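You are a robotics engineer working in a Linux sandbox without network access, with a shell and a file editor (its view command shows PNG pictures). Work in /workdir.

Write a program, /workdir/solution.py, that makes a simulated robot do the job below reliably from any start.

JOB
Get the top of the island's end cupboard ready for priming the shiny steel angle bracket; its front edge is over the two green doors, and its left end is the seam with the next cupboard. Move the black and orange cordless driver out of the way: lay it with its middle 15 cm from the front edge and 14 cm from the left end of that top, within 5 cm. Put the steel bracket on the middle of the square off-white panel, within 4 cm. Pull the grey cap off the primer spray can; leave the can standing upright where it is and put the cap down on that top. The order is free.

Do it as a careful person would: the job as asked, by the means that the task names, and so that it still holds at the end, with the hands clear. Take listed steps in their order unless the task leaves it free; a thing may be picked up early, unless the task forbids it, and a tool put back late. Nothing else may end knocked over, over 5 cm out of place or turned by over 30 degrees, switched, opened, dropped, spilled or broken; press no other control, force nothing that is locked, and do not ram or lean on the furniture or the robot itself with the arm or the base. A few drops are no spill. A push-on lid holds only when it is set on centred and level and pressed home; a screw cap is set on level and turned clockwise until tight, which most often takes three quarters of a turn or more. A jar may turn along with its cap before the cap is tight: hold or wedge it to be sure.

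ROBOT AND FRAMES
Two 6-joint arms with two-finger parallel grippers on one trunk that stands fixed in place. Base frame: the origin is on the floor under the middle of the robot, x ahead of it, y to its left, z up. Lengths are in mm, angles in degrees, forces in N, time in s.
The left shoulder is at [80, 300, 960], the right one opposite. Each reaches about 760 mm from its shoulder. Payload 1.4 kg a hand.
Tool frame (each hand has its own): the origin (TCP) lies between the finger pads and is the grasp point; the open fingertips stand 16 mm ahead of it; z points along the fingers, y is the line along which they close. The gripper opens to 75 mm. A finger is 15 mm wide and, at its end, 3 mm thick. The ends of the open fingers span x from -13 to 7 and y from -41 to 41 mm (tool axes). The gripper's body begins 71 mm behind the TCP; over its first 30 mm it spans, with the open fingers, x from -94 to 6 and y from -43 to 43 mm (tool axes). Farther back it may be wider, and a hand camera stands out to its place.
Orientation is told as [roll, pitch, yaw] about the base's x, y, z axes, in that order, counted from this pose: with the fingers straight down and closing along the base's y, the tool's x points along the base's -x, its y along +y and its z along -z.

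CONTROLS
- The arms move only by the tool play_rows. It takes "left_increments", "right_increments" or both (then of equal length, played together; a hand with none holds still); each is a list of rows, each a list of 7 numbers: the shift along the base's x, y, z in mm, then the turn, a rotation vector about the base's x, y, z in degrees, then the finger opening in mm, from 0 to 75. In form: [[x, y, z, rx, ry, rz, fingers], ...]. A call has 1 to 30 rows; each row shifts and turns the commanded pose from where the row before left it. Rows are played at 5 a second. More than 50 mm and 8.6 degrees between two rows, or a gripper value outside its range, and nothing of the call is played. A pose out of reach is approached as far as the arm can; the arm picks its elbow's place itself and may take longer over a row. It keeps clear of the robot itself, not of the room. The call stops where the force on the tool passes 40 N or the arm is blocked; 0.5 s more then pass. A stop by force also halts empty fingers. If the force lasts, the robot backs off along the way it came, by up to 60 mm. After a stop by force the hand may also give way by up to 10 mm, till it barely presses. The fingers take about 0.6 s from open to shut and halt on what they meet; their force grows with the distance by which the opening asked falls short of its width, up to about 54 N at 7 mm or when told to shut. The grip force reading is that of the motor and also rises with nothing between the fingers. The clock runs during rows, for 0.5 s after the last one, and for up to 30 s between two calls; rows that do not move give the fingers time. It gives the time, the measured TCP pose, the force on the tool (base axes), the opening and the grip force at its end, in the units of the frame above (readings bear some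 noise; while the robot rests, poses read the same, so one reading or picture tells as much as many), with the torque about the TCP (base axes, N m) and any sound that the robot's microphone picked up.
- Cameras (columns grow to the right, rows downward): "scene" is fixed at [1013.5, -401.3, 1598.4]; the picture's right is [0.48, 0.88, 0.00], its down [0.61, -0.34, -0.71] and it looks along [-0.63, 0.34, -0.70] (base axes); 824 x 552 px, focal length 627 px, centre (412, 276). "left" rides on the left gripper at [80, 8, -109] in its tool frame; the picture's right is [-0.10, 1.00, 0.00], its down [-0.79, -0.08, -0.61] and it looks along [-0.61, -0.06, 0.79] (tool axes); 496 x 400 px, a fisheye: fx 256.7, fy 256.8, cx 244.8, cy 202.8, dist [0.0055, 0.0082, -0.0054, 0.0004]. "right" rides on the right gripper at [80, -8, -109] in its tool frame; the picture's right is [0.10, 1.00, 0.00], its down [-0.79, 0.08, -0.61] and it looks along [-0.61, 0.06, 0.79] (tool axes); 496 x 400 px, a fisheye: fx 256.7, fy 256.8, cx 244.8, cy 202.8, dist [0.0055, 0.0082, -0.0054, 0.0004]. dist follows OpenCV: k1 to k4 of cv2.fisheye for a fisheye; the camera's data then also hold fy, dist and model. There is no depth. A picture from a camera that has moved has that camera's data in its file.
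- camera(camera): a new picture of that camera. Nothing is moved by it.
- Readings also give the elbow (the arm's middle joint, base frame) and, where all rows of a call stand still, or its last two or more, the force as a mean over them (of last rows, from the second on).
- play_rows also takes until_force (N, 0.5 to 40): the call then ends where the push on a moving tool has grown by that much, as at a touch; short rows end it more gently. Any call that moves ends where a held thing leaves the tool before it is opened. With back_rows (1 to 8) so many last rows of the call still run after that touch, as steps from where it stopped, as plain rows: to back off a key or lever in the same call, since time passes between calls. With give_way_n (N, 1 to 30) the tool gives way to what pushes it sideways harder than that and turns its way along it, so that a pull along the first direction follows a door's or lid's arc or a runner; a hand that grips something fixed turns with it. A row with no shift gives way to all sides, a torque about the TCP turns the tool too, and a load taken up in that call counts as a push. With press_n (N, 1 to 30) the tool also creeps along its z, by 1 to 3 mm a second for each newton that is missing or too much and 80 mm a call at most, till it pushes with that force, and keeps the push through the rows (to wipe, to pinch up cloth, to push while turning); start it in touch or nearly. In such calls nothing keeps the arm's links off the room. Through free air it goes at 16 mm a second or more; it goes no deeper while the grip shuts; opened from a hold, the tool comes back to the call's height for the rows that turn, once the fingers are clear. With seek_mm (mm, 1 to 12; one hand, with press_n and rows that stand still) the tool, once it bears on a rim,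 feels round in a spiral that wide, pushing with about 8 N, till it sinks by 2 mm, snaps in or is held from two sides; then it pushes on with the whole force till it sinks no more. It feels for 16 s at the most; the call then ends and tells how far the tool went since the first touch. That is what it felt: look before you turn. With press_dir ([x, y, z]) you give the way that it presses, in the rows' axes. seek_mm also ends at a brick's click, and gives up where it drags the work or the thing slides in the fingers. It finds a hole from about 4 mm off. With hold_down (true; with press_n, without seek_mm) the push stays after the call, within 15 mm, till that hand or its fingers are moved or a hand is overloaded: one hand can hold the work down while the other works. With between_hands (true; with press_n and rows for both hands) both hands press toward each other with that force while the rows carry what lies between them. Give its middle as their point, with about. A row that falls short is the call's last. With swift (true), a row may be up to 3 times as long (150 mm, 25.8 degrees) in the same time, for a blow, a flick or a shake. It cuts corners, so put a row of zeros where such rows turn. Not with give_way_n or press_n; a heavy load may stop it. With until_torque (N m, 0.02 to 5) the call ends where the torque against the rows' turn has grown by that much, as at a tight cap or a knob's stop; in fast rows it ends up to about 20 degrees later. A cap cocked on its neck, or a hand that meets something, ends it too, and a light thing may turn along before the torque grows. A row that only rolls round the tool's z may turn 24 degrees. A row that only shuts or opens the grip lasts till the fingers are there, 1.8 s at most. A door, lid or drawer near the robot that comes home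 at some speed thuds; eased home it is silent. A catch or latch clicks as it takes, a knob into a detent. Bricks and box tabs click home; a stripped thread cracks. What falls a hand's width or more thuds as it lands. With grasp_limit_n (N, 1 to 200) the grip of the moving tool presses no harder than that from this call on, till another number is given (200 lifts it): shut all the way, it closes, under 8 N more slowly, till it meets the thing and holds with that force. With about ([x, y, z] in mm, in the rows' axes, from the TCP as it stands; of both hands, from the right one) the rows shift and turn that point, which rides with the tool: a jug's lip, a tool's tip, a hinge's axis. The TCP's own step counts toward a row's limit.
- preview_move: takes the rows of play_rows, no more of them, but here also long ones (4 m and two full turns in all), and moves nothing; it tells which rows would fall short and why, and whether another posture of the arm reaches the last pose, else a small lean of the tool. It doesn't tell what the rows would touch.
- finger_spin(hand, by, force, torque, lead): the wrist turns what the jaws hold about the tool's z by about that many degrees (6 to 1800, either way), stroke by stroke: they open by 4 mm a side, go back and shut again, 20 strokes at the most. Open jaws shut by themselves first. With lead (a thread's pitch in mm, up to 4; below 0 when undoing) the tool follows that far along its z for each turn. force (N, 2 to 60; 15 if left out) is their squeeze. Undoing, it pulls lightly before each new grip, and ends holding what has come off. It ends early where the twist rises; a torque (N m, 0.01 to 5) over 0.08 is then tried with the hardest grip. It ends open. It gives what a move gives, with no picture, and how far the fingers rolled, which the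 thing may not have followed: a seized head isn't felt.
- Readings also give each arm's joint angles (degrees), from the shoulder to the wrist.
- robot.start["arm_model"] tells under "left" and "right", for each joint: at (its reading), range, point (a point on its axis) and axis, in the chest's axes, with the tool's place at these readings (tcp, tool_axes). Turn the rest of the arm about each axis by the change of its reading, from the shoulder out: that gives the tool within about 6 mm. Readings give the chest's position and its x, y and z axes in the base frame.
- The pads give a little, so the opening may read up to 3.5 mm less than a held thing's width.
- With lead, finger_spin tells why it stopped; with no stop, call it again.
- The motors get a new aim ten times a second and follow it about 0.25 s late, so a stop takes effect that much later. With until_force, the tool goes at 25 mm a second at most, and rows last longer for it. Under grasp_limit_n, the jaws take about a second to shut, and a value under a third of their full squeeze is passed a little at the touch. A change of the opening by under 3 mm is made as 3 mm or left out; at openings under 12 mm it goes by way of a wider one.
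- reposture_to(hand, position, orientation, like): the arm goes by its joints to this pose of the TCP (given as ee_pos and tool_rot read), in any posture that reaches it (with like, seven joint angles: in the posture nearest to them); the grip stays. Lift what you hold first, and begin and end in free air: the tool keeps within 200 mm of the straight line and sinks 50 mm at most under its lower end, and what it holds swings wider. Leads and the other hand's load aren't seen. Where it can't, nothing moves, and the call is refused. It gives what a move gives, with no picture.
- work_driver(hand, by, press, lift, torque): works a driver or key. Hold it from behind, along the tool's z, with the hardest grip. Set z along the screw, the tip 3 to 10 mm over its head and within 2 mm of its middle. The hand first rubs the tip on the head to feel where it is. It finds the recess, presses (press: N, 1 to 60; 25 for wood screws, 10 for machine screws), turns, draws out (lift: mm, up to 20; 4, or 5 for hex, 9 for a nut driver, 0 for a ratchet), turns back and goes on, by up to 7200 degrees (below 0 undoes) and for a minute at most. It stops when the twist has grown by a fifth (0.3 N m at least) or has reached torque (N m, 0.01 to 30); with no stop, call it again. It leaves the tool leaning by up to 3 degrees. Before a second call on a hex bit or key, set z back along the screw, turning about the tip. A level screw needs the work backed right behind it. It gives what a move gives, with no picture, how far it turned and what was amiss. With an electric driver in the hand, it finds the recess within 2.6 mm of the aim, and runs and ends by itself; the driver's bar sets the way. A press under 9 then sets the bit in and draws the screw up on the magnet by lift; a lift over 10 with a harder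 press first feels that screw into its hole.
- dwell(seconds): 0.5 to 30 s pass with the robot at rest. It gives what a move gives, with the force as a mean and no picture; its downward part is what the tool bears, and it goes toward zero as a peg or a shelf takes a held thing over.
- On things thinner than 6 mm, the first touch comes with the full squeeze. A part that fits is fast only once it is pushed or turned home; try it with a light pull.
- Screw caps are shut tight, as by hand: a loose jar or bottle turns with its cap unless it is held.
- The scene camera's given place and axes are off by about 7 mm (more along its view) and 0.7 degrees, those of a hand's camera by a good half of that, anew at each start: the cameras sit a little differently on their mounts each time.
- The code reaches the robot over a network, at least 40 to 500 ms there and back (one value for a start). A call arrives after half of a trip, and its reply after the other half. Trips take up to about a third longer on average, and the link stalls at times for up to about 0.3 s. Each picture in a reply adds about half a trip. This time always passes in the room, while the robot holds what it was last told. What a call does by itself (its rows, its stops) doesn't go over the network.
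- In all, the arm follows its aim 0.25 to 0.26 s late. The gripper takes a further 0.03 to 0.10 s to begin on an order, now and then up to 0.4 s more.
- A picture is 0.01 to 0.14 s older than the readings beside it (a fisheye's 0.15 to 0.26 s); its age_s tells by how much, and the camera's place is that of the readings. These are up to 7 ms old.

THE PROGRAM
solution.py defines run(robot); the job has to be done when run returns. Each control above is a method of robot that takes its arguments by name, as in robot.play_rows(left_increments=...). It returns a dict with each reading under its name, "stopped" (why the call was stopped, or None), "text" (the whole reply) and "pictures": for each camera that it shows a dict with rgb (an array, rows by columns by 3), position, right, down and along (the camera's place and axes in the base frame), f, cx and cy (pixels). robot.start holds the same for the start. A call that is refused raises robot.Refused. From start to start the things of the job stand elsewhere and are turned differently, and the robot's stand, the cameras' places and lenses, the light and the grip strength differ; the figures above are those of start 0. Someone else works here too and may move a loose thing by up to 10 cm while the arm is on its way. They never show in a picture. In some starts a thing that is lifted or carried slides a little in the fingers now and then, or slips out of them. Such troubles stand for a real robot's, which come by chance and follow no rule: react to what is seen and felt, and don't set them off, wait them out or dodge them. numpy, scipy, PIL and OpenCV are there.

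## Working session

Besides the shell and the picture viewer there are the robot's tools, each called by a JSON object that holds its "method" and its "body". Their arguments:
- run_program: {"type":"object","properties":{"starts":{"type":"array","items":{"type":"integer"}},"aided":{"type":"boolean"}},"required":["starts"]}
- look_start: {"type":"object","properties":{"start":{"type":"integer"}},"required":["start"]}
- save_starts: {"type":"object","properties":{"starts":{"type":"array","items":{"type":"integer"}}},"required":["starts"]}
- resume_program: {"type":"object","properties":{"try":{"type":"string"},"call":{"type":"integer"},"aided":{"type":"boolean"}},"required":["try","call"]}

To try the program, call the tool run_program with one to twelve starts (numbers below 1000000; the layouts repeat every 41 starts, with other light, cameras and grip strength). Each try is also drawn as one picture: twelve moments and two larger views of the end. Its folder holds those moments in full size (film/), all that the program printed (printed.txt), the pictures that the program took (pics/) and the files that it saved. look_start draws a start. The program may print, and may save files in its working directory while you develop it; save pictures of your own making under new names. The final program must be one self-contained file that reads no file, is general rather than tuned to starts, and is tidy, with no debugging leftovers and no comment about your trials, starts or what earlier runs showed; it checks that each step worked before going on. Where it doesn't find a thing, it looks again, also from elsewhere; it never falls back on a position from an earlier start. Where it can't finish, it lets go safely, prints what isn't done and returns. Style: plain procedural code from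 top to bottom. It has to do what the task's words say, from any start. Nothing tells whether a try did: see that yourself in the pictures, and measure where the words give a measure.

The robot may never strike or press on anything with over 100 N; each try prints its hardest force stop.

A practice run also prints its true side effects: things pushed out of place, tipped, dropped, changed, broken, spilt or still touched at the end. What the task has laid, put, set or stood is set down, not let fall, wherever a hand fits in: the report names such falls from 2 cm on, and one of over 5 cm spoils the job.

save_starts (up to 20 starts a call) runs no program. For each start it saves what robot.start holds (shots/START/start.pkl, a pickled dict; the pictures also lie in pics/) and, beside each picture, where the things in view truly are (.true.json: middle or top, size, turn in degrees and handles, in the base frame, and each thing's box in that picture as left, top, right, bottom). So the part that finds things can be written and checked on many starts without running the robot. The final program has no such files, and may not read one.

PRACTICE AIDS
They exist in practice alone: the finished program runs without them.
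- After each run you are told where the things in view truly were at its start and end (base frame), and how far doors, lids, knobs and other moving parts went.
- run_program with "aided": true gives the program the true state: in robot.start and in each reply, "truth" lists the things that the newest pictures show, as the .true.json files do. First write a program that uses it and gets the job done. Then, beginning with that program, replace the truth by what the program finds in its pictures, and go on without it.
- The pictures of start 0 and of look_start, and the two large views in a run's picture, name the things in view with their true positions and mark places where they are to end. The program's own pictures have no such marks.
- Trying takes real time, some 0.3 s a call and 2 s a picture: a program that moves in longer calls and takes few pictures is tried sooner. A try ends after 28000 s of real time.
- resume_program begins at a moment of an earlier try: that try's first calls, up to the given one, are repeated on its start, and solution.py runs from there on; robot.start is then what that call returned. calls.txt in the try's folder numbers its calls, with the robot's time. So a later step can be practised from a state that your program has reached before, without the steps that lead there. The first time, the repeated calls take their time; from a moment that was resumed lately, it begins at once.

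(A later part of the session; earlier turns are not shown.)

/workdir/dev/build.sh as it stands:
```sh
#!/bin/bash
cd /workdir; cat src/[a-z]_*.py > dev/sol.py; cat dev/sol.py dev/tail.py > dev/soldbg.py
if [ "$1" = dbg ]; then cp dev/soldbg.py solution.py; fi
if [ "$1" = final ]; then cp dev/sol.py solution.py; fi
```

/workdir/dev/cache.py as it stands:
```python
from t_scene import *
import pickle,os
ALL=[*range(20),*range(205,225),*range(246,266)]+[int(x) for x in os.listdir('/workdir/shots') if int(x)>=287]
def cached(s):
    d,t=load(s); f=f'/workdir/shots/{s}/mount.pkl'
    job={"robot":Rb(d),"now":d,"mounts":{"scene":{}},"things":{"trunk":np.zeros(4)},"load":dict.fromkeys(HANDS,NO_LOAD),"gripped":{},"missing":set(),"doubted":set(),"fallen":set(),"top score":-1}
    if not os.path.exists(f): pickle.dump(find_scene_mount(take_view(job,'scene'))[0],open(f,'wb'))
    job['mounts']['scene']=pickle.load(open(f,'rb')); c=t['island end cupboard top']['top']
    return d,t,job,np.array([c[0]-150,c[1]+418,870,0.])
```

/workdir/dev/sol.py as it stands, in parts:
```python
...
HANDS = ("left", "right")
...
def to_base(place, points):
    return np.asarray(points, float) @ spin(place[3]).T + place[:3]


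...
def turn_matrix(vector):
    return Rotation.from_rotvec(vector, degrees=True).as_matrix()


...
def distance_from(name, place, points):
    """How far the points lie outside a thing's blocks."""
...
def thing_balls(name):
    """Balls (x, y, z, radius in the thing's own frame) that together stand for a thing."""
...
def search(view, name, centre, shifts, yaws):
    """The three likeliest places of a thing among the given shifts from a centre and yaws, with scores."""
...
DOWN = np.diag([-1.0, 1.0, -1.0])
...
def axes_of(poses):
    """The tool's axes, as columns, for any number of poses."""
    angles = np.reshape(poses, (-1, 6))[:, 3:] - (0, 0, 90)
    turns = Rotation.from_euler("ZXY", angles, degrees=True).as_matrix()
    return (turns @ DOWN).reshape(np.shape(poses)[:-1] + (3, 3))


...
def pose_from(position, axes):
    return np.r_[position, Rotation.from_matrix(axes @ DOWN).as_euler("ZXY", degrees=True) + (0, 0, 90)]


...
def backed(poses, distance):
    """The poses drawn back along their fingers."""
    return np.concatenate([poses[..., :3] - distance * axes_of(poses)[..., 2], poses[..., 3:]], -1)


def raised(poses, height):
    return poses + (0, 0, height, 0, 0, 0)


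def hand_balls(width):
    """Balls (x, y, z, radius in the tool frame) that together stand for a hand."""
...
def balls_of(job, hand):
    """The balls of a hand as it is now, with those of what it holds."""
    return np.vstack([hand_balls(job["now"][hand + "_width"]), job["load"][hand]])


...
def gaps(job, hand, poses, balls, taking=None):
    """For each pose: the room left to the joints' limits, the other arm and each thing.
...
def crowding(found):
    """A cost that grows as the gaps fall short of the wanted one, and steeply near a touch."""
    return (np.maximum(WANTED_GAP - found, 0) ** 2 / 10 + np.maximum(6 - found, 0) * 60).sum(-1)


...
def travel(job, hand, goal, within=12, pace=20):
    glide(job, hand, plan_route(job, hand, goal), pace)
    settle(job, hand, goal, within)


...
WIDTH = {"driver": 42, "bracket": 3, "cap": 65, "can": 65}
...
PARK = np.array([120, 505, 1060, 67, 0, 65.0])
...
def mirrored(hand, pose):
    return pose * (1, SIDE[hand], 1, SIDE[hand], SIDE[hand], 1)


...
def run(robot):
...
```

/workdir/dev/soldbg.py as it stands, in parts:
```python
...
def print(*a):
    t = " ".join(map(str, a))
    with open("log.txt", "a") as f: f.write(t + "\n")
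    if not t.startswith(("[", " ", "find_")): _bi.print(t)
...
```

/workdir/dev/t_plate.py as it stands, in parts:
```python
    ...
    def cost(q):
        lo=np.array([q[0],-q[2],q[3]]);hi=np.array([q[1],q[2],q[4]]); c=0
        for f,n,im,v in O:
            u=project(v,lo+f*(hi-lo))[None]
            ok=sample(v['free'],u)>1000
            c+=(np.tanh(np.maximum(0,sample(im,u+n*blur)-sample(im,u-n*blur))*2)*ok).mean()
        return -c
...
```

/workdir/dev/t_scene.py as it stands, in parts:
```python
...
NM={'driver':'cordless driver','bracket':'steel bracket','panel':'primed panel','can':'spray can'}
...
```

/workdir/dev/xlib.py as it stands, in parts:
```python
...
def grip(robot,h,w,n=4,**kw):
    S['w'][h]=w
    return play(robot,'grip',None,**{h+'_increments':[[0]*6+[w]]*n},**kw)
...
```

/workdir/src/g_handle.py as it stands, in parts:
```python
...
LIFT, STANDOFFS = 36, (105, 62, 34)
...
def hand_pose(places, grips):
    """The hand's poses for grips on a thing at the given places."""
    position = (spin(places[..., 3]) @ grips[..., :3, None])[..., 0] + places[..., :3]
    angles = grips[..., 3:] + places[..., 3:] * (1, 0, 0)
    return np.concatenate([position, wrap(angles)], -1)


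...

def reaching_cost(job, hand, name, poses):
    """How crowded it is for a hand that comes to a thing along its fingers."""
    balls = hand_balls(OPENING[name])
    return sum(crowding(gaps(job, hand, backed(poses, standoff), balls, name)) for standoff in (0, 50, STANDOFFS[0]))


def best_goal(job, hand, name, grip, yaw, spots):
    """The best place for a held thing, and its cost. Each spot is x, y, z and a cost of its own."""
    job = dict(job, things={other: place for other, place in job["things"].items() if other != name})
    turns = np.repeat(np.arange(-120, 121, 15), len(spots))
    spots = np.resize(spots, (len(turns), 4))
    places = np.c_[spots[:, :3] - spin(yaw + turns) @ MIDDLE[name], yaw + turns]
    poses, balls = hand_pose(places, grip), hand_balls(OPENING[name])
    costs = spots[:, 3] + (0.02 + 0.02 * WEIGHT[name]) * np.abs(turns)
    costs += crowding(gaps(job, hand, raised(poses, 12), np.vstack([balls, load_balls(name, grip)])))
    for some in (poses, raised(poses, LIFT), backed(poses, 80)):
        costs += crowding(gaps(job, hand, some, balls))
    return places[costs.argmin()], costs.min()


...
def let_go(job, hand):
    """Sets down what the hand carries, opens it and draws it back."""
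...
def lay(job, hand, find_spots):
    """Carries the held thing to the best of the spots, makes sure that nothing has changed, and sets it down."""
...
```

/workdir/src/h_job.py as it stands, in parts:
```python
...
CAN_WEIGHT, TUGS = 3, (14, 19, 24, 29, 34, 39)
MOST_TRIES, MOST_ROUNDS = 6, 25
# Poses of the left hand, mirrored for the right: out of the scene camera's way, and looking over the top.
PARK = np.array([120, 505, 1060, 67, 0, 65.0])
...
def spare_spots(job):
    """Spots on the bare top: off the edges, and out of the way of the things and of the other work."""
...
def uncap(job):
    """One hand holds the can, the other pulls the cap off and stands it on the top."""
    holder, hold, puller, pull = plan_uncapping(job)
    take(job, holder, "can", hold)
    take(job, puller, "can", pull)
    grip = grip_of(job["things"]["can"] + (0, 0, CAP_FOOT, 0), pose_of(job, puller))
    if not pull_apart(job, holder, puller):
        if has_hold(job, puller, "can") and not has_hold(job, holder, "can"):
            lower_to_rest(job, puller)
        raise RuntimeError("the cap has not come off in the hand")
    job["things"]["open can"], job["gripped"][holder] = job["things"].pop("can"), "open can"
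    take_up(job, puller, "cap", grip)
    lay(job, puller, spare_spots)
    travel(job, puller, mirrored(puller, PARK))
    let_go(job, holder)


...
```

```bash
cd /workdir && python3 - <<'EOF'
import sys; sys.path.insert(0,'dev')
from cache import *
np.set_printoptions(precision=0)
R=[]
for s in range(20):
    d,t,job,top=cached(s); r=[s,*top[:2]]
    for n in ('can','bracket','panel'):
        p=t[NM[n]]; r+=[*(np.array(p['centre'][:2])-top[:2]),p['yaw']]
    P={n:np.r_[t[NM[n]]['centre'][:2],870,t[NM[n]]['yaw']] for n in NM}
    def gap(a,b):
        B=thing_balls(a); return (distance_from(b,P[b],to_base(P[a],B[:,:3]))-B[:,3]).min()
    R.append(r+[gap('can','driver'),gap('can','panel'),gap('bracket','can'),gap('bracket','panel'),gap('bracket','driver')])
print(np.array(R))
EOF
```

```text
[[   0.  300.  375.  276. -392.  -80.   45. -536.  -94.  189. -629.   89.   22.  108.  187.   21.   67.]
 [   1.  300.  375.  277. -416.  -82.   56. -586.   92.  226. -668.   98.   19.  114.  194.   34.  112.]
 [   2.  300.  425.  222. -474.   89.   43. -527.  102.  213. -650. -169.   19.   41.  128.   17.   58.]
 [   3.  300.  425.  270. -414.  161.   43. -612.   75.  202. -605. -176.    7.   54.  206.   17.  141.]
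 [   4.  300.  375.  227. -495.  -85.   50. -575.  -90.  217. -649.   91.   38.   25.  121.   40.  104.]
 [   5.  300.  425.  268. -419. -131.   43. -692.  109.  200. -625.  -90.    4.   73.  271.   18.  219.]
 [   6.  300.  375.  253. -332.  -79.   50. -575.  -90.  204. -633.  -95.   51.  173.  224.   29.  104.]
 [   7.  300.  325.  275. -411.   77.   50. -575.  -90.  216. -651.   79.   12.  118.  193.   42.  104.]
 [   8.  300.  375.  256. -396. -120.   50. -575.  -90.  224. -574.  -99.   10.   49.  185.   38.  104.]
 [   9.  300.  375.  235. -492.  -55.   59. -520.  -25.  192. -686. -179.   31.   60.   83.   21.   68.]
 [  10.  300.  375.  261. -550.   53.   46. -510.  -89.  162. -735.    6.   91.   43.  156.   74.   43.]
 [  11.  300.  425.  274. -447.  163.   45. -594.   92.  215. -634.   -7.   19.   63.  191.   40.  123.]
 [  12.  350.  325.  142. -489.  -93.   43. -589.   87.  201. -660.  -92.   35.   41.   50.   35.  119.]
 [  13.  350.  375.  269. -515.  180.  139. -495.  167.  211. -709.  168.   62.   71.   39.   68.   42.]
 [  14.  350.  375.  274. -368. -148.   62. -586.   90.  200. -625.  -90.   37.  124.  213.   13.  110.]
 [  15.  300.  325.  227. -488. -114.   50. -575.  -90.  204. -676.   -1.   29.   56.  122.   30.  104.]
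 [  16.  300.  425.  251. -352.  160.   50. -575.  -90.  208. -672.  -76.   37.  168.  208.   13.  104.]
 [  17.  300.  375.  271. -443.  -50.   50. -575.  -90.  231. -616.    4.   11.   37.  177.   49.  104.]
 [  18.  350.  375.  250. -358.  165.   45. -618.  104.  227. -555.   -4.   33.   68.  245.   41.  147.]
 [  19.  300.  325.  269. -462.  132.   60. -592.   84.  221. -666. -180.   23.   71.  160.   34.  117.]]
```

```bash
cd /workdir && cat > dev/t_kin.py <<'EOF'
"""Kinematic dry run of the whole job on made-up layouts: perfect arms and sight; reports the least gaps."""
import sys; sys.path.insert(0,'/workdir/dev')
import numpy as np, sol
from sol import *
np.set_printoptions(precision=0,suppress=True,linewidth=200)
def gap(P,a,b):
    B=thing_balls(a); return (distance_from(b,P[b],to_base(P[a],B[:,:3]))-B[:,3]).min()
def layout(seed,wide):
    r=np.random.default_rng(seed); top=np.array([r.choice([300,300,350]),r.choice([325,375,425]),870,0.])
    while True:
        P={'driver':np.array([89,-320,0,-18.]),'can':np.array([r.uniform(120,278),r.uniform(-570,-320),0,0]),'panel':np.array([r.uniform(150,235),r.uniform(-740,-540),0,r.uniform(-15,15)])}
        P['bracket']=np.array([r.uniform(42,62),r.uniform(-720,-490),0,90+r.uniform(-20,20)]) if r.random()<0.6 else np.array([r.uniform(50,240),r.uniform(-720,-450),0,r.uniform(0,180)])
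        if wide:
            n=r.choice(['bracket','bracket','can','driver','panel']); a=r.uniform(0,7); P[n][:2]+=r.uniform(40,100)*np.array([np.cos(a),np.sin(a)]); P[n][3]+=r.uniform(-25,25)*(n!='can')
            if not (35<P[n][0]<275 and P[n][1]>-790): continue
        if min(gap(P,'can','driver')-4,gap(P,'can','panel')-20,gap(P,'bracket','can')-25,gap(P,'bracket','panel')-12,gap(P,'bracket','driver')-20,gap(P,'driver','panel')-15)>0: break
    return top,{n:p+top for n,p in P.items()}
class Fake:
    class Refused(Exception): pass
    def __init__(s,top):
        s.pose={h:mirrored(h,PARK).copy() for h in HANDS}; s.w=dict.fromkeys(HANDS,75); s.start=s.read()
    def read(s):
        d={'stopped':None}
        for h in HANDS: d[h+'_ee_pos']=s.pose[h][:3]; d[h+'_tool_rot']=Rotation.from_matrix(axes_of(s.pose[h])@DOWN).as_euler('xyz',degrees=True); d[h+'_width']=s.w[h]
        return d
    def play_rows(s,**k):
        job=J[0]
        for key,rows in k.items():
            h=key.split('_')[0]; path=[]
            for r in rows:
                assert np.linalg.norm(r[:3])<50 and np.linalg.norm(r[3:6])<8.6,r
                s.pose[h]=pose_from(s.pose[h][:3]+r[:3],turn_matrix(r[3:6])@axes_of(s.pose[h])); path.append(s.pose[h])
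            s.w[h]=rows[-1][6] or WIDTH[job['gripped'][h]]
            own=[NOW[h]] if NOW[h] else []
            if NOW[h]=='can': own+=['open can','cap']
            if NOW[h]=='bracket': own+=['panel']*('bracket' in job['things'] and job['things']['bracket'][2]>875)*bool(len(job['load'][h]))
            for balls,tag in ((hand_balls(s.w[h]),''),(balls_of(job,h),'+')):
                g=gaps(job,h,np.array(path),balls,NOW[h]).min(0)
                for n,x in zip(['reach','arm',*job['things']],g):
                    if n in own or (tag and (n=='top' or not len(job['load'][h]))): continue
                    if x<LOW.get((NOW[h],n),10): LOW[NOW[h],n]=x
        return s.read()
J=[None]; NOW={}; LOW={}
def get_bearings(job): J[0]=job; job['things'].update(top=TOP,**TH); job['top score']=1
def look(job): job['missing']=set(); NOW.update(left=None,right=None)
_take=sol.take
def take(job,hand,name,grip): NOW[hand]=name; _take(job,hand,name,grip)
def pull(job,holder,puller): job['robot'].pose[puller]=raised(job['robot'].pose[puller],50); job['now']=job['robot'].read(); return True
def lower(job,hand): job['robot'].pose[hand]=raised(job['robot'].pose[hand],-12); job['now']=job['robot'].read()
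OUT=[]
sol.get_bearings=get_bearings; sol.look_for_all=look; sol.take=take; sol.pull_apart=pull; sol.lower_to_rest=lower; sol.bear=lambda *a:None
sol.moved_things=lambda job:[]; sol.take_view=lambda *a:None; sol.aim=lambda v,n,t,e,s,ti:(e,0.9); sol.print=lambda *a:OUT.append(' '.join(map(str,a)))
if __name__=='__main__':
    wide=int(sys.argv[1])
    for seed in (range(int(sys.argv[2]),int(sys.argv[3])) if len(sys.argv)==4 else map(int,sys.argv[3:])):
        TOP,TH=layout(seed,wide); T0={n:p.copy() for n,p in TH.items()}; NOW.update(left=None,right=None); LOW.clear(); OUT.clear(); run(Fake(TOP))
        low={f'{a}:{b}':int(x) for (a,b),x in LOW.items() if x<(0 if b=='reach' else 5)}
        if low or OUT!=['all done']: print(seed,TOP[:2],{n:(p-TOP)[[0,1,3]].astype(int).tolist() for n,p in T0.items() if n!='driver' or wide},low,[o[:34] for o in OUT if o!='all done'],flush=True)
EOF
dev/build.sh; time (OMP_NUM_THREADS=1 timeout 560 python3 dev/t_kin.py 0 0 60 > /tmp/a.txt & OMP_NUM_THREADS=1 timeout 560 python3 dev/t_kin.py 1 100 160 > /tmp/b.txt; wait); cat /tmp/a.txt; echo; cat /tmp/b.txt
```

```text
Traceback (most recent call last):
  File "/workdir/dev/t_kin.py", line 56, in <module>
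    TOP,TH=layout(seed,wide); T0={n:p.copy() for n,p in TH.items()}; NOW.update(left=None,right=None); LOW.clear(); OUT.clear(); run(Fake(TOP))
                                                                                                                                 ~~~^^^^^^^^^^^
  File "/workdir/dev/sol.py", line 1233, in run
    do_part(job, part)
    ~~~~~~~^^^^^^^^^^^
  File "/workdir/dev/sol.py", line 1202, in do_part
    carry(job, part, {"driver": driver_spot, "cap": spare_spots, "bracket": bracket_spot}[part])
    ~~~~~^^^^^^^^^^^^^^^^^^^^^^^^^^^^^^^^^^^^^^^^^^^^^^^^^^^^^^^^^^^^^^^^^^^^^^^^^^^^^^^^^^^^^^^
  File "/workdir/dev/sol.py", line 1028, in carry
    take(job, hand, name, grip)
    ~~~~^^^^^^^^^^^^^^^^^^^^^^^
  File "/workdir/dev/t_kin.py", line 47, in take
    def take(job,hand,name,grip): NOW[hand]=name; _take(job,hand,name,grip)
                                                  ~~~~~^^^^^^^^^^^^^^^^^^^^
  File "/workdir/dev/sol.py", line 955, in take
    reach_for(job, hand, name, grip)
    ~~~~~~~~~^^^^^^^^^^^^^^^^^^^^^^^
  File "/workdir/dev/sol.py", line 929, in reach_for
    travel(job, hand, raised(backed(hand_pose(place, grip), STANDOFFS[0]), 12))
    ~~~~~~^^^^^^^^^^^^^^^^^^^^^^^^^^^^^^^^^^^^^^^^^^^^^^^^^^^^^^^^^^^^^^^^^^^^^
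  File "/workdir/dev/sol.py", line 855, in travel
    glide(job, hand, plan_route(job, hand, goal), pace)
    ~~~~~^^^^^^^^^^^^^^^^^^^^^^^^^^^^^^^^^^^^^^^^^^^^^^
  File "/workdir/dev/sol.py", line 833, in glide
    play(job, {hand: np.array(path)})
    ~~~~^^^^^^^^^^^^^^^^^^^^^^^^^^^^^
  File "/workdir/dev/sol.py", line 822, in play
    job["now"] = job["robot"].play_rows(**{key: some[first:first + 30] for key, some in rows.items()})
                 ~~~~~~~~~~~~~~~~~~~~~~^^^^^^^^^^^^^^^^^^^^^^^^^^^^^^^^^^^^^^^^^^^^^^^^^^^^^^^^^^^^^^^
  File "/workdir/dev/t_kin.py", line 36, in play_rows
    if NOW[h]=='bracket': own+=['panel']*('bracket' in job['things'] and job['things']['bracket'][2]>875)*bool(len(job['load'][h]))
                               ~~~~~~~~~^^~~~~~~~~~~~~~~~~~~~~~~~~~~~~~~~~~~~~~~~~~~~~~~~~~~~~~~~~~~~~~~~
TypeError: can't multiply sequence by non-int of type 'numpy.bool'
Traceback (most recent call last):
  File "/workdir/dev/t_kin.py", line 56, in <module>
    TOP,TH=layout(seed,wide); T0={n:p.copy() for n,p in TH.items()}; NOW.update(left=None,right=None); LOW.clear(); OUT.clear(); run(Fake(TOP))
                                                                                                                                 ~~~^^^^^^^^^^^
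  File "/workdir/dev/sol.py", line 1233, in run
    do_part(job, part)
    ~~~~~~~^^^^^^^^^^^
  File "/workdir/dev/sol.py", line 1202, in do_part
    carry(job, part, {"driver": driver_spot, "cap": spare_spots, "bracket": bracket_spot}[part])
    ~~~~~^^^^^^^^^^^^^^^^^^^^^^^^^^^^^^^^^^^^^^^^^^^^^^^^^^^^^^^^^^^^^^^^^^^^^^^^^^^^^^^^^^^^^^^
  File "/workdir/dev/sol.py", line 1028, in carry
    take(job, hand, name, grip)
    ~~~~^^^^^^^^^^^^^^^^^^^^^^^
  File "/workdir/dev/t_kin.py", line 47, in take
    def take(job,hand,name,grip): NOW[hand]=name; _take(job,hand,name,grip)
                                                  ~~~~~^^^^^^^^^^^^^^^^^^^^
  File "/workdir/dev/sol.py", line 955, in take
    reach_for(job, hand, name, grip)
    ~~~~~~~~~^^^^^^^^^^^^^^^^^^^^^^^
  File "/workdir/dev/sol.py", line 929, in reach_for
    travel(job, hand, raised(backed(hand_pose(place, grip), STANDOFFS[0]), 12))
    ~~~~~~^^^^^^^^^^^^^^^^^^^^^^^^^^^^^^^^^^^^^^^^^^^^^^^^^^^^^^^^^^^^^^^^^^^^^
  File "/workdir/dev/sol.py", line 855, in travel
    glide(job, hand, plan_route(job, hand, goal), pace)
    ~~~~~^^^^^^^^^^^^^^^^^^^^^^^^^^^^^^^^^^^^^^^^^^^^^^
  File "/workdir/dev/sol.py", line 833, in glide
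    play(job, {hand: np.array(path)})
    ~~~~^^^^^^^^^^^^^^^^^^^^^^^^^^^^^
  File "/workdir/dev/sol.py", line 822, in play
    job["now"] = job["robot"].play_rows(**{key: some[first:first + 30] for key, some in rows.items()})
                 ~~~~~~~~~~~~~~~~~~~~~~^^^^^^^^^^^^^^^^^^^^^^^^^^^^^^^^^^^^^^^^^^^^^^^^^^^^^^^^^^^^^^^
  File "/workdir/dev/t_kin.py", line 36, in play_rows
    if NOW[h]=='bracket': own+=['panel']*('bracket' in job['things'] and job['things']['bracket'][2]>875)*bool(len(job['load'][h]))
                               ~~~~~~~~~^^~~~~~~~~~~~~~~~~~~~~~~~~~~~~~~~~~~~~~~~~~~~~~~~~~~~~~~~~~~~~~~~
TypeError: can't multiply sequence by non-int of type 'numpy.bool'

real	0m4.591s
user	0m7.076s
sys	0m0.243s
```

```bash
cd /workdir && sed -i "s/own+=\['panel'\]\*('bracket' in job\['things'\] and job\['things'\]\['bracket'\]\[2\]>875)\*bool(len(job\['load'\]\[h\]))/own+=['panel']*int('bracket' in job['things'] and job['things']['bracket'][2]>875 and len(job['load'][h])>0)/" dev/t_kin.py; time (OMP_NUM_THREADS=1 timeout 560 python3 dev/t_kin.py 0 0 60 > /tmp/a.txt 2>&1 & OMP_NUM_THREADS=1 timeout 560 python3 dev/t_kin.py 1 100 160 > /tmp/b.txt 2>&1; wait); tail -30 /tmp/a.txt | cut -c1-330; echo; tail -30 /tmp/b.txt | cut -c1-330
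```

```text
4 [350. 425.] {'can': [154, -329, 0], 'panel': [225, -663, 7], 'bracket': [60, -596, 102]} {'driver:can': -5, 'driver:top': 3} []
5 [350. 425.] {'can': [257, -565, 0], 'panel': [210, -739, 0], 'bracket': [46, -645, 102]} {'driver:reach': -1} []
9 [300. 425.] {'can': [220, -489, 0], 'panel': [211, -737, -3], 'bracket': [44, -511, 94]} {'can:reach': -17} []
10 [350. 425.] {'can': [259, -464, 0], 'panel': [220, -671, 0], 'bracket': [45, -643, 81]} {'driver:reach': -1} []
13 [350. 425.] {'can': [255, -367, 0], 'panel': [172, -724, 13], 'bracket': [50, -474, 177]} {'driver:reach': -1, 'can:arm': -3} []
14 [300. 425.] {'can': [143, -326, 0], 'panel': [209, -627, -1], 'bracket': [51, -704, 79]} {'driver:can': -14, 'driver:top': 3} []
15 [350. 425.] {'can': [268, -330, 0], 'panel': [226, -602, -9], 'bracket': [49, -679, 107]} {'driver:reach': -1} []
17 [350. 425.] {'can': [147, -484, 0], 'panel': [202, -629, 6], 'bracket': [58, -639, 91]} {'driver:reach': -1} []
26 [350. 375.] {'can': [146, -321, 0], 'panel': [227, -698, 6], 'bracket': [52, -655, 72]} {'driver:can': -17, 'driver:top': 3} []
32 [350. 325.] {'can': [182, -512, 0], 'panel': [188, -704, 13], 'bracket': [61, -536, 102]} {'can:reach': -6} []
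33 [350. 375.] {'can': [244, -541, 0], 'panel': [200, -696, -2], 'bracket': [51, -678, 78]} {'can:reach': -2, 'can:arm': -21} []
34 [300. 325.] {'can': [274, -428, 0], 'panel': [204, -710, -2], 'bracket': [61, -674, 84]} {'can:arm': -5} []
42 [300. 425.] {'can': [178, -338, 0], 'panel': [204, -575, -1], 'bracket': [53, -705, 103]} {'driver:can': 3} []
45 [350. 375.] {'can': [274, -389, 0], 'panel': [210, -576, -5], 'bracket': [49, -518, 82]} {'can:arm': 2} []
46 [300. 425.] {'can': [160, -324, 0], 'panel': [211, -587, 5], 'bracket': [52, -545, 78]} {'driver:can': -6, 'driver:top': 3} []
50 [350. 425.] {'can': [194, -477, 0], 'panel': [218, -652, 12], 'bracket': [50, -623, 95]} {'driver:reach': -1} []
53 [350. 325.] {'can': [203, -342, 0], 'panel': [234, -729, -4], 'bracket': [45, -677, 92]} {'can:arm': -7} []
55 [350. 425.] {'can': [178, -462, 0], 'panel': [194, -728, -14], 'bracket': [53, -586, 77]} {'driver:reach': -1, 'driver:can': 2} []
56 [300. 425.] {'can': [172, -328, 0], 'panel': [199, -570, -5], 'bracket': [42, -508, 101]} {'driver:top': 3, 'driver:can': 3} []

100 [350. 425.] {'driver': [89, -320, -18], 'can': [229, -467, 0], 'panel': [183, -713, 3], 'bracket': [109, -534, 72]} {'driver:reach': -1} []
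102 [300. 325.] {'driver': [85, -242, -41], 'can': [191, -520, 0], 'panel': [219, -676, -6], 'bracket': [52, -635, 101]} {'driver:reach': 0} []
109 [300. 375.] {'driver': [44, -257, -2], 'can': [191, -373, 0], 'panel': [165, -649, -3], 'bracket': [99, -454, 48]} {'can:reach': -4} []
110 [300. 425.] {'driver': [89, -320, -18], 'can': [155, -325, 0], 'panel': [210, -549, -5], 'bracket': [43, -529, 83]} {'driver:can': -9, 'driver:top': 3} []
113 [300. 325.] {'driver': [89, -320, -18], 'can': [208, -460, 0], 'panel': [237, -643, -15], 'bracket': [85, -521, 176]} {'driver:can': 4} []
121 [300. 375.] {'driver': [38, -368, -10], 'can': [250, -420, 0], 'panel': [211, -689, 3], 'bracket': [55, -645, 102]} {'can:arm': -3} []
122 [350. 425.] {'driver': [89, -320, -18], 'can': [141, -543, 0], 'panel': [211, -724, 3], 'bracket': [48, -553, 81]} {'driver:reach': -1} []
124 [350. 425.] {'driver': [89, -320, -18], 'can': [262, -402, 0], 'panel': [213, -693, -5], 'bracket': [44, -753, 86]} {'driver:reach': -1, 'driver:can': 3} []
127 [300. 325.] {'driver': [129, -343, -37], 'can': [258, -515, 0], 'panel': [162, -715, 11], 'bracket': [54, -551, 70]} {'driver:can': 4} []
133 [300. 425.] {'driver': [89, -320, -18], 'can': [170, -334, 0], 'panel': [249, -659, 14], 'bracket': [49, -570, 77]} {'driver:top': 3} []
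134 [350. 425.] {'driver': [89, -320, -18], 'can': [271, -376, 0], 'panel': [233, -632, 20], 'bracket': [43, -717, 89]} {'driver:reach': -1} []
135 [300. 375.] {'driver': [143, -311, -42], 'can': [260, -510, 0], 'panel': [203, -659, -6], 'bracket': [57, -601, 74]} {'driver:reach': -1} []
137 [300. 425.] {'driver': [89, -320, -18], 'can': [163, -463, 0], 'panel': [271, -701, 0], 'bracket': [48, -704, 89]} {'driver:can': 3, 'can:reach': -8} []
139 [300. 375.] {'driver': [73, -272, -15], 'can': [253, -354, 0], 'panel': [222, -576, 5], 'bracket': [53, -647, 95]} {'driver:can': 1, 'can:arm': 3} []
144 [300. 425.] {'driver': [118, -253, 4], 'can': [253, -384, 0], 'panel': [232, -595, 0], 'bracket': [62, -463, 44]} {'can:reach': -6, 'bracket:reach': -1} []
146 [350. 425.] {'driver': [89, -320, -18], 'can': [138, -472, 0], 'panel': [213, -633, -4], 'bracket': [55, -577, 70]} {'driver:reach': -1} []
150 [300. 325.] {'driver': [89, -320, -18], 'can': [232, -383, 0], 'panel': [227, -715, -1], 'bracket': [177, -505, 137]} {'driver:can': 4} []
153 [350. 425.] {'driver': [89, -320, -18], 'can': [174, -324, 0], 'panel': [201, -665, 12], 'bracket': [55, -501, 84]} {'driver:top': 3, 'driver:can': 3} []
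159 [350. 425.] {'driver': [89, -320, -18], 'can': [160, -323, 0], 'panel': [216, -625, -23], 'bracket': [52, -558, 95]} {'driver:can': -6, 'driver:top': 3} []
real	4m27.707s
user	8m45.019s
sys	0m0.986s
```

```bash
cd /workdir && cat > dev/t_kin2.py <<'EOF'
import t_kin, traceback
from t_kin import *
op=Fake.play_rows
def pr(s,**k):
    LOW.clear(); before={h:s.pose[h].copy() for h in HANDS}; r=op(s,**k); h=list(k)[0].split('_')[0]
    low={b:int(x) for (a,b),x in LOW.items() if x<(0 if b=='reach' else 5)}
    if low: print('   ',[f.name for f in traceback.extract_stack() if f.filename.endswith('sol.py')][2:-2],h,before[h],s.pose[h],'other',s.pose[HANDS[h=='left']],low)
    return r
Fake.play_rows=pr
for seed in map(int,sys.argv[1:]):
    t_kin.TOP,t_kin.TH=layout(seed,seed>=100); print(seed,t_kin.TH['can']); NOW.update(left=None,right=None); run(Fake(t_kin.TOP))
EOF
OMP_NUM_THREADS=1 python3 dev/t_kin2.py 13 33 34 53 121 9 32 137 144 | cut -c1-260
```

```text
13 [605.  58. 870.   0.]
    ['carry', 'take', 'reach_for', 'travel'] left [ 391.  213. 1024.  -79.    3.   79.] [ 445.  154. 1017. -108.    4.   82.] other [ 120. -505. 1060.  -67.   -0.   65.] {'reach': -1}
    ['uncap', 'lay', 'travel'] left [ 605.   58. 1097.  -50.    0.   34.] [439.  75. 936. -20.   0.  34.] other [604.  54. 978.  70.   0.   7.] {'arm': -3}
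33 [ 595. -167.  870.    0.]
    ['uncap', 'take', 'reach_for', 'travel'] right [ 512. -267. 1112.   48.    0.   37.] [ 551. -243. 1117.   60.    0.   34.] other [ 593. -163.  978.  -70.   -0.    7.] {'reach': -2}
    ['uncap', 'lay', 'travel'] right [ 594. -167. 1097.   60.    0.   34.] [ 439. -125.  936.   15.    0.   34.] other [ 593. -163.  978.  -70.   -0.    7.] {'arm': -21}
34 [ 574. -103.  870.    0.]
    ['uncap', 'lay', 'travel'] left [ 574. -103. 1096.  -50.    0.   26.] [ 389. -115.  935.   -5.    0.   26.] other [ 574. -107.  979.   80.    0.   12.] {'arm': -5}
53 [554. -17. 870.   0.]
    ['uncap', 'lay', 'travel'] left [ 554.  -16. 1096.  -80.    0.   26.] [439. -25. 935.  -5.   0.  26.] other [554. -21. 971.  90.   0.  12.] {'arm': -7}
121 [550. -45. 870.   0.]
    ['uncap', 'lay', 'travel'] left [ 550.  -45. 1097.  -60.    0.   34.] [389. -35. 936. -15.   0.  34.] other [549. -49. 979.  80.   0.  12.] {'arm': -3}
9 [520. -64. 870.   0.]
    ['uncap', 'take', 'reach_for', 'travel'] right [ 431. -199. 1117.   47.    0.   46.] [ 494. -138. 1129.   70.    0.   42.] other [518. -61. 978. -60.   0.   7.] {'reach': -17}
32 [ 532. -187.  870.    0.]
    ['uncap', 'take', 'reach_for', 'travel'] right [ 120. -505. 1060.  -67.   -0.   65.] [ 493. -256. 1129.   60.    0.   42.] other [ 531. -184.  978.  -70.    0.    7.] {'reach': -6}
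    ['uncap', 'take', 'reach_for', 'travel'] right [ 493. -256. 1129.   60.    0.   42.] [ 493. -256. 1129.   60.    0.   42.] other [ 531. -184.  978.  -70.    0.    7.] {'reach': -6}
137 [463. -38. 870.   0.]
    ['carry', 'go_straight'] left [ 397.  138.  901. -108.    4.   82.] [ 397.  138.  937. -108.    4.   82.] other [ 120. -505. 1060.  -67.   -0.   65.] {'can': 3}
    ['uncap', 'take', 'reach_for', 'travel'] left [ 384.  155. 1104.  -54.    0.   41.] [ 463.   50. 1117.  -90.    0.   34.] other [463. -42. 971.  80.   0.  12.] {'reach': -8}
144 [554.  40. 870.   0.]
    ['uncap', 'take', 'reach_for', 'travel'] left [ 441.  220. 1094.  -46.    0.   35.] [ 537.  134. 1104.  -80.    0.   26.] other [554.  36. 979.  90.   0.  12.] {'reach': -6}
    ['carry', 'take', 'reach_for', 'travel'] right [ 120. -505. 1060.  -67.    0.   65.] [ 296.  -54. 1013.  -46.    0.   70.] other [ 120.  505. 1060.   67.    0.   65.] {'reach': -1}
```

```bash
cd /workdir && for d in runs/01[2349]_* runs/021_*; do grep -H "route" $d/log.txt 2>/dev/null | grep -E "'(arm|reach|can|open can|driver|bracket|cap|panel)': (-[0-9]+|[0-7])[,}]" | grep -v "120. *-*505\|225. *-*440" | sed -e 's/  */ /g' -e 's/runs.//; s/.log.txt//' | awk '{n=split($0,a,"\\] \\["); print $1,$4,$5, "[" a[n]}'; done | cut -c1-150 | head -50; grep -h "LAY .* cap" runs/01[349]_*/log.txt runs/021_*/log.txt | awk '{print $NF}' | sort -n | tr '\n' ' '
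```

```text
013_start6:[123.1| left [ [ 534.1 142.3 1104.5 -80. 0. 26. ] {'reach': -2}
014_start125:[120.3| right [ [ 500.5 -128.6 1117.3 80. 0. 34. ] {'reach': -13}
014_start17:[ route left [ 435.2 260.3 942.1 -102.5 3.9 81.6] {'can': 7}
014_start19:[ route left [ 395. 56.5 1016.7 -108. 4. 82. ] {'reach': 2}
014_start45:[178.4| right [ [379.9 -19.8 935.7 15.6 0.2 32.6] {'arm': 7}
014_start83:[157.9| left [ [363.8 -26.7 931.8 -39.2 1.9 16.4] {'arm': 6, 'top': 19}
019_start217:[ route left [ 436.6 55.7 1016. -107.9 8. 82. ] {'reach': 3}
019_start294:[ route left [ 395. 56.6 1016.7 -108.2 4. 82. ] {'reach': 2}
019_start334:[223.8| left [ [370.9 27.6 937.1 -8.6 -0.9 24. ] {'arm': 7, 'driver': 26, 'open can': 29}
69 70 71 71 75 85 85 86 93 94 97 98 101 105 106 110 111 112 118 118 121 123 127 131 131 133 138 140 144 145 147 158 161 170 178 181 181 181 209 334 
```

```bash
cd /workdir && python3 - <<'EOF'
def edit(p,*pairs):
    s=open(p).read()
    for a,b in pairs:
        assert s.count(a)==1,(p,a,s.count(a)); s=s.replace(a,b)
    open(p,'w').write(s)
edit('src/g_handle.py',
('''def reaching_cost(''','''def first_stop(poses):
    """Where a hand halts for its first look on the way to a grip."""
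    return raised(backed(poses, STANDOFFS[0]), 12)


def reaching_cost('''),
('''    return sum(crowding(gaps(job, hand, backed(poses, standoff), balls, name)) for standoff in (0, 50, STANDOFFS[0]))''',
'''    return sum(crowding(gaps(job, hand, some, balls, name)) for some in (poses, backed(poses, 50), first_stop(poses)))'''),
('raised(backed(hand_pose(place, grip), STANDOFFS[0]), 12))','first_stop(hand_pose(place, grip)))'),
('''def best_goal(job, hand, name, grip, yaw, spots):
    """The best place for a held thing, and its cost. Each spot is x, y, z and a cost of its own."""
''','''def best_goal(job, hand, name, grip, yaw, spots):
    """The best place for a thing that is held at a yaw, and its cost. Each spot is x, y, z and a cost of its own."""
'''))
edit('src/h_job.py',
('''    """One hand holds the can, the other pulls the cap off and stands it on the top."""''',
'''    """One hand holds the can, the other pulls the cap off and stands it on the top.
    The holder stays on the can till then, unless its arm leaves no room."""'''),
('''    lay(job, puller, spare_spots)
    travel(job, puller, mirrored(puller, PARK))
''','''    if best_goal(job, puller, "cap", grip, job["things"]["open can"][3], spare_spots(job))[1] > CROWDED:
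        let_go(job, holder)
        travel(job, holder, mirrored(holder, PARK))
    lay(job, puller, spare_spots)
    travel(job, puller, mirrored(puller, PARK))
'''),
('MOST_TRIES, MOST_ROUNDS = 6, 25','MOST_TRIES, MOST_ROUNDS = 6, 25\nCROWDED = 230  # the cost from which a spot counts as hard to get at'))
EOF
dev/build.sh; OMP_NUM_THREADS=1 python3 dev/t_kin2.py 13 33 34 53 121 9 32 137 144 45 139 | cut -c1-260
```

```text
13 [605.  58. 870.   0.]
    ['uncap', 'lay', 'travel'] left [ 605.   58. 1097.  -50.    0.   34.] [439.  75. 936. -20.   0.  34.] other [604.  54. 978.  80.   0.   7.] {'arm': 1}
33 [ 595. -167.  870.    0.]
34 [ 574. -103.  870.    0.]
    ['uncap', 'lay', 'travel'] left [ 574. -103. 1096.  -50.    0.   26.] [ 389. -115.  935.   -5.    0.   26.] other [ 574. -107.  979.   80.    0.   12.] {'arm': -5}
53 [554. -17. 870.   0.]
121 [550. -45. 870.   0.]
    ['uncap', 'lay', 'travel'] left [ 550.  -45. 1097.  -60.    0.   34.] [389. -35. 936. -15.   0.  34.] other [549. -49. 979.  80.   0.  12.] {'arm': -3}
9 [520. -64. 870.   0.]
32 [ 532. -187.  870.    0.]
137 [463. -38. 870.   0.]
    ['carry', 'go_straight'] left [ 397.  138.  901. -108.    4.   82.] [ 397.  138.  937. -108.    4.   82.] other [ 120. -505. 1060.  -67.   -0.   65.] {'can': 3}
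144 [554.  40. 870.   0.]
    ['carry', 'take', 'reach_for', 'travel'] right [ 120. -505. 1060.  -67.    0.   65.] [ 296.  -54. 1013.  -46.    0.   70.] other [ 120.  505. 1060.   67.    0.   65.] {'reach': -1}
45 [624. -14. 870.   0.]
    ['uncap', 'lay', 'travel'] left [ 623.  -13. 1096.  -50.   -0.   26.] [439.  25. 935.  -5.   0.  26.] other [623. -18. 979.  80.   0.  12.] {'arm': 2}
139 [553.  20. 870.   0.]
    ['carry', 'go_straight'] left [ 380.  136.  901. -106.    4.   82.] [ 380.  136.  937. -106.    4.   82.] other [ 120. -505. 1060.  -67.   -0.   65.] {'can': 1}
```

```bash
cd /workdir && python3 - <<'EOF'
import glob,re,collections
C=collections.defaultdict(list)
for d in sorted(glob.glob('runs/01[2349]_*')+glob.glob('runs/02*_*')):
    try: L=open(d+'/log.txt').read().split('\n')
    except OSError: continue
    n=0
    for l in L:
        if re.search(r'\]\s+l 28 ',l) and 'w 6' in l: n+=1
        if 'heard' in l and 'pop' in l: C[n].append(d.split('start')[1]); break
for k in sorted(C): print(k,len(C[k]),' '.join(C[k]))
EOF
```

```text
1 8 3 7 167 17 344 3 414 420
2 28 1 10 11 12 5 6 8 125 13 15 18 41 45 83 217 220 294 334 346 0 13 8 410 413 416 417 418 421
3 10 2 9 14 16 221 258 411 412 415 419
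```

```bash
cd /workdir; ls; ls dev src; cat dev/build.sh; wc -l src/*.py
```

```text
dev
pics
runs
shots
solution.py
src
start0
dev:
brief.sh
build.sh
c.png
c2.png
cache.py
cam0.npy
cam1.npy
cam10.npy
cam11.npy
cam12.npy
cam13.npy
cam14.npy
cam15.npy
cam16.npy
cam17.npy
cam18.npy
cam19.npy
cam2.npy
cam3.npy
cam4.npy
cam5.npy
cam6.npy
cam7.npy
cam8.npy
cam9.npy
common.py
crop.py
drag.py
drop.py
dry.py
e1.py
ends.py
exp.sh
fitshape.py
kin.py
last.sh
log.sh
m0.png
m1.png
o0.png
o1.png
o10.png
o11.png
o12.png
o13.png
o14.png
o15.png
o16.png
o17.png
o18.png
o19.png
o2.png
o3.png
o4.png
o5.png
o6.png
o7.png
o8.png
o9.png
replay.py
sol.py
sol_old.py
soldbg.py
t_aim.py
t_balls.py
t_block.py
t_brk.py
t_brk2.py
t_cal.py
t_col.py
t_drv.py
t_false.py
t_hand.py
t_k.py
t_kin.py
t_kin2.py
t_look.py
t_mount.py
t_obj.py
t_paint.py
t_park.py
t_plate.py
t_pull.py
t_pz.py
t_route.py
t_scene.py
t_show.py
t_stab.py
t_top.py
t_top2.py
t_top3.py
t_top4.py
t_top5.py
t_x.py
tab.py
tail.py
x1.py
x2.py
x3.py
xlib.py

src:
a_head.py
b_shapes.py
c_see.py
d_arm.py
e_look.py
f_move.py
g_handle.py
h_job.py
#!/bin/bash
cd /workdir; cat src/[a-z]_*.py > dev/sol.py; cat dev/sol.py dev/tail.py > dev/soldbg.py
if [ "$1" = dbg ]; then cp dev/soldbg.py solution.py; fi
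if [ "$1" = final ]; then cp dev/sol.py solution.py; fi
   24 src/a_head.py
  145 src/b_shapes.py
  354 src/c_see.py
   97 src/d_arm.py
  121 src/e_look.py
  122 src/f_move.py
  176 src/g_handle.py
  207 src/h_job.py
 1246 total
```

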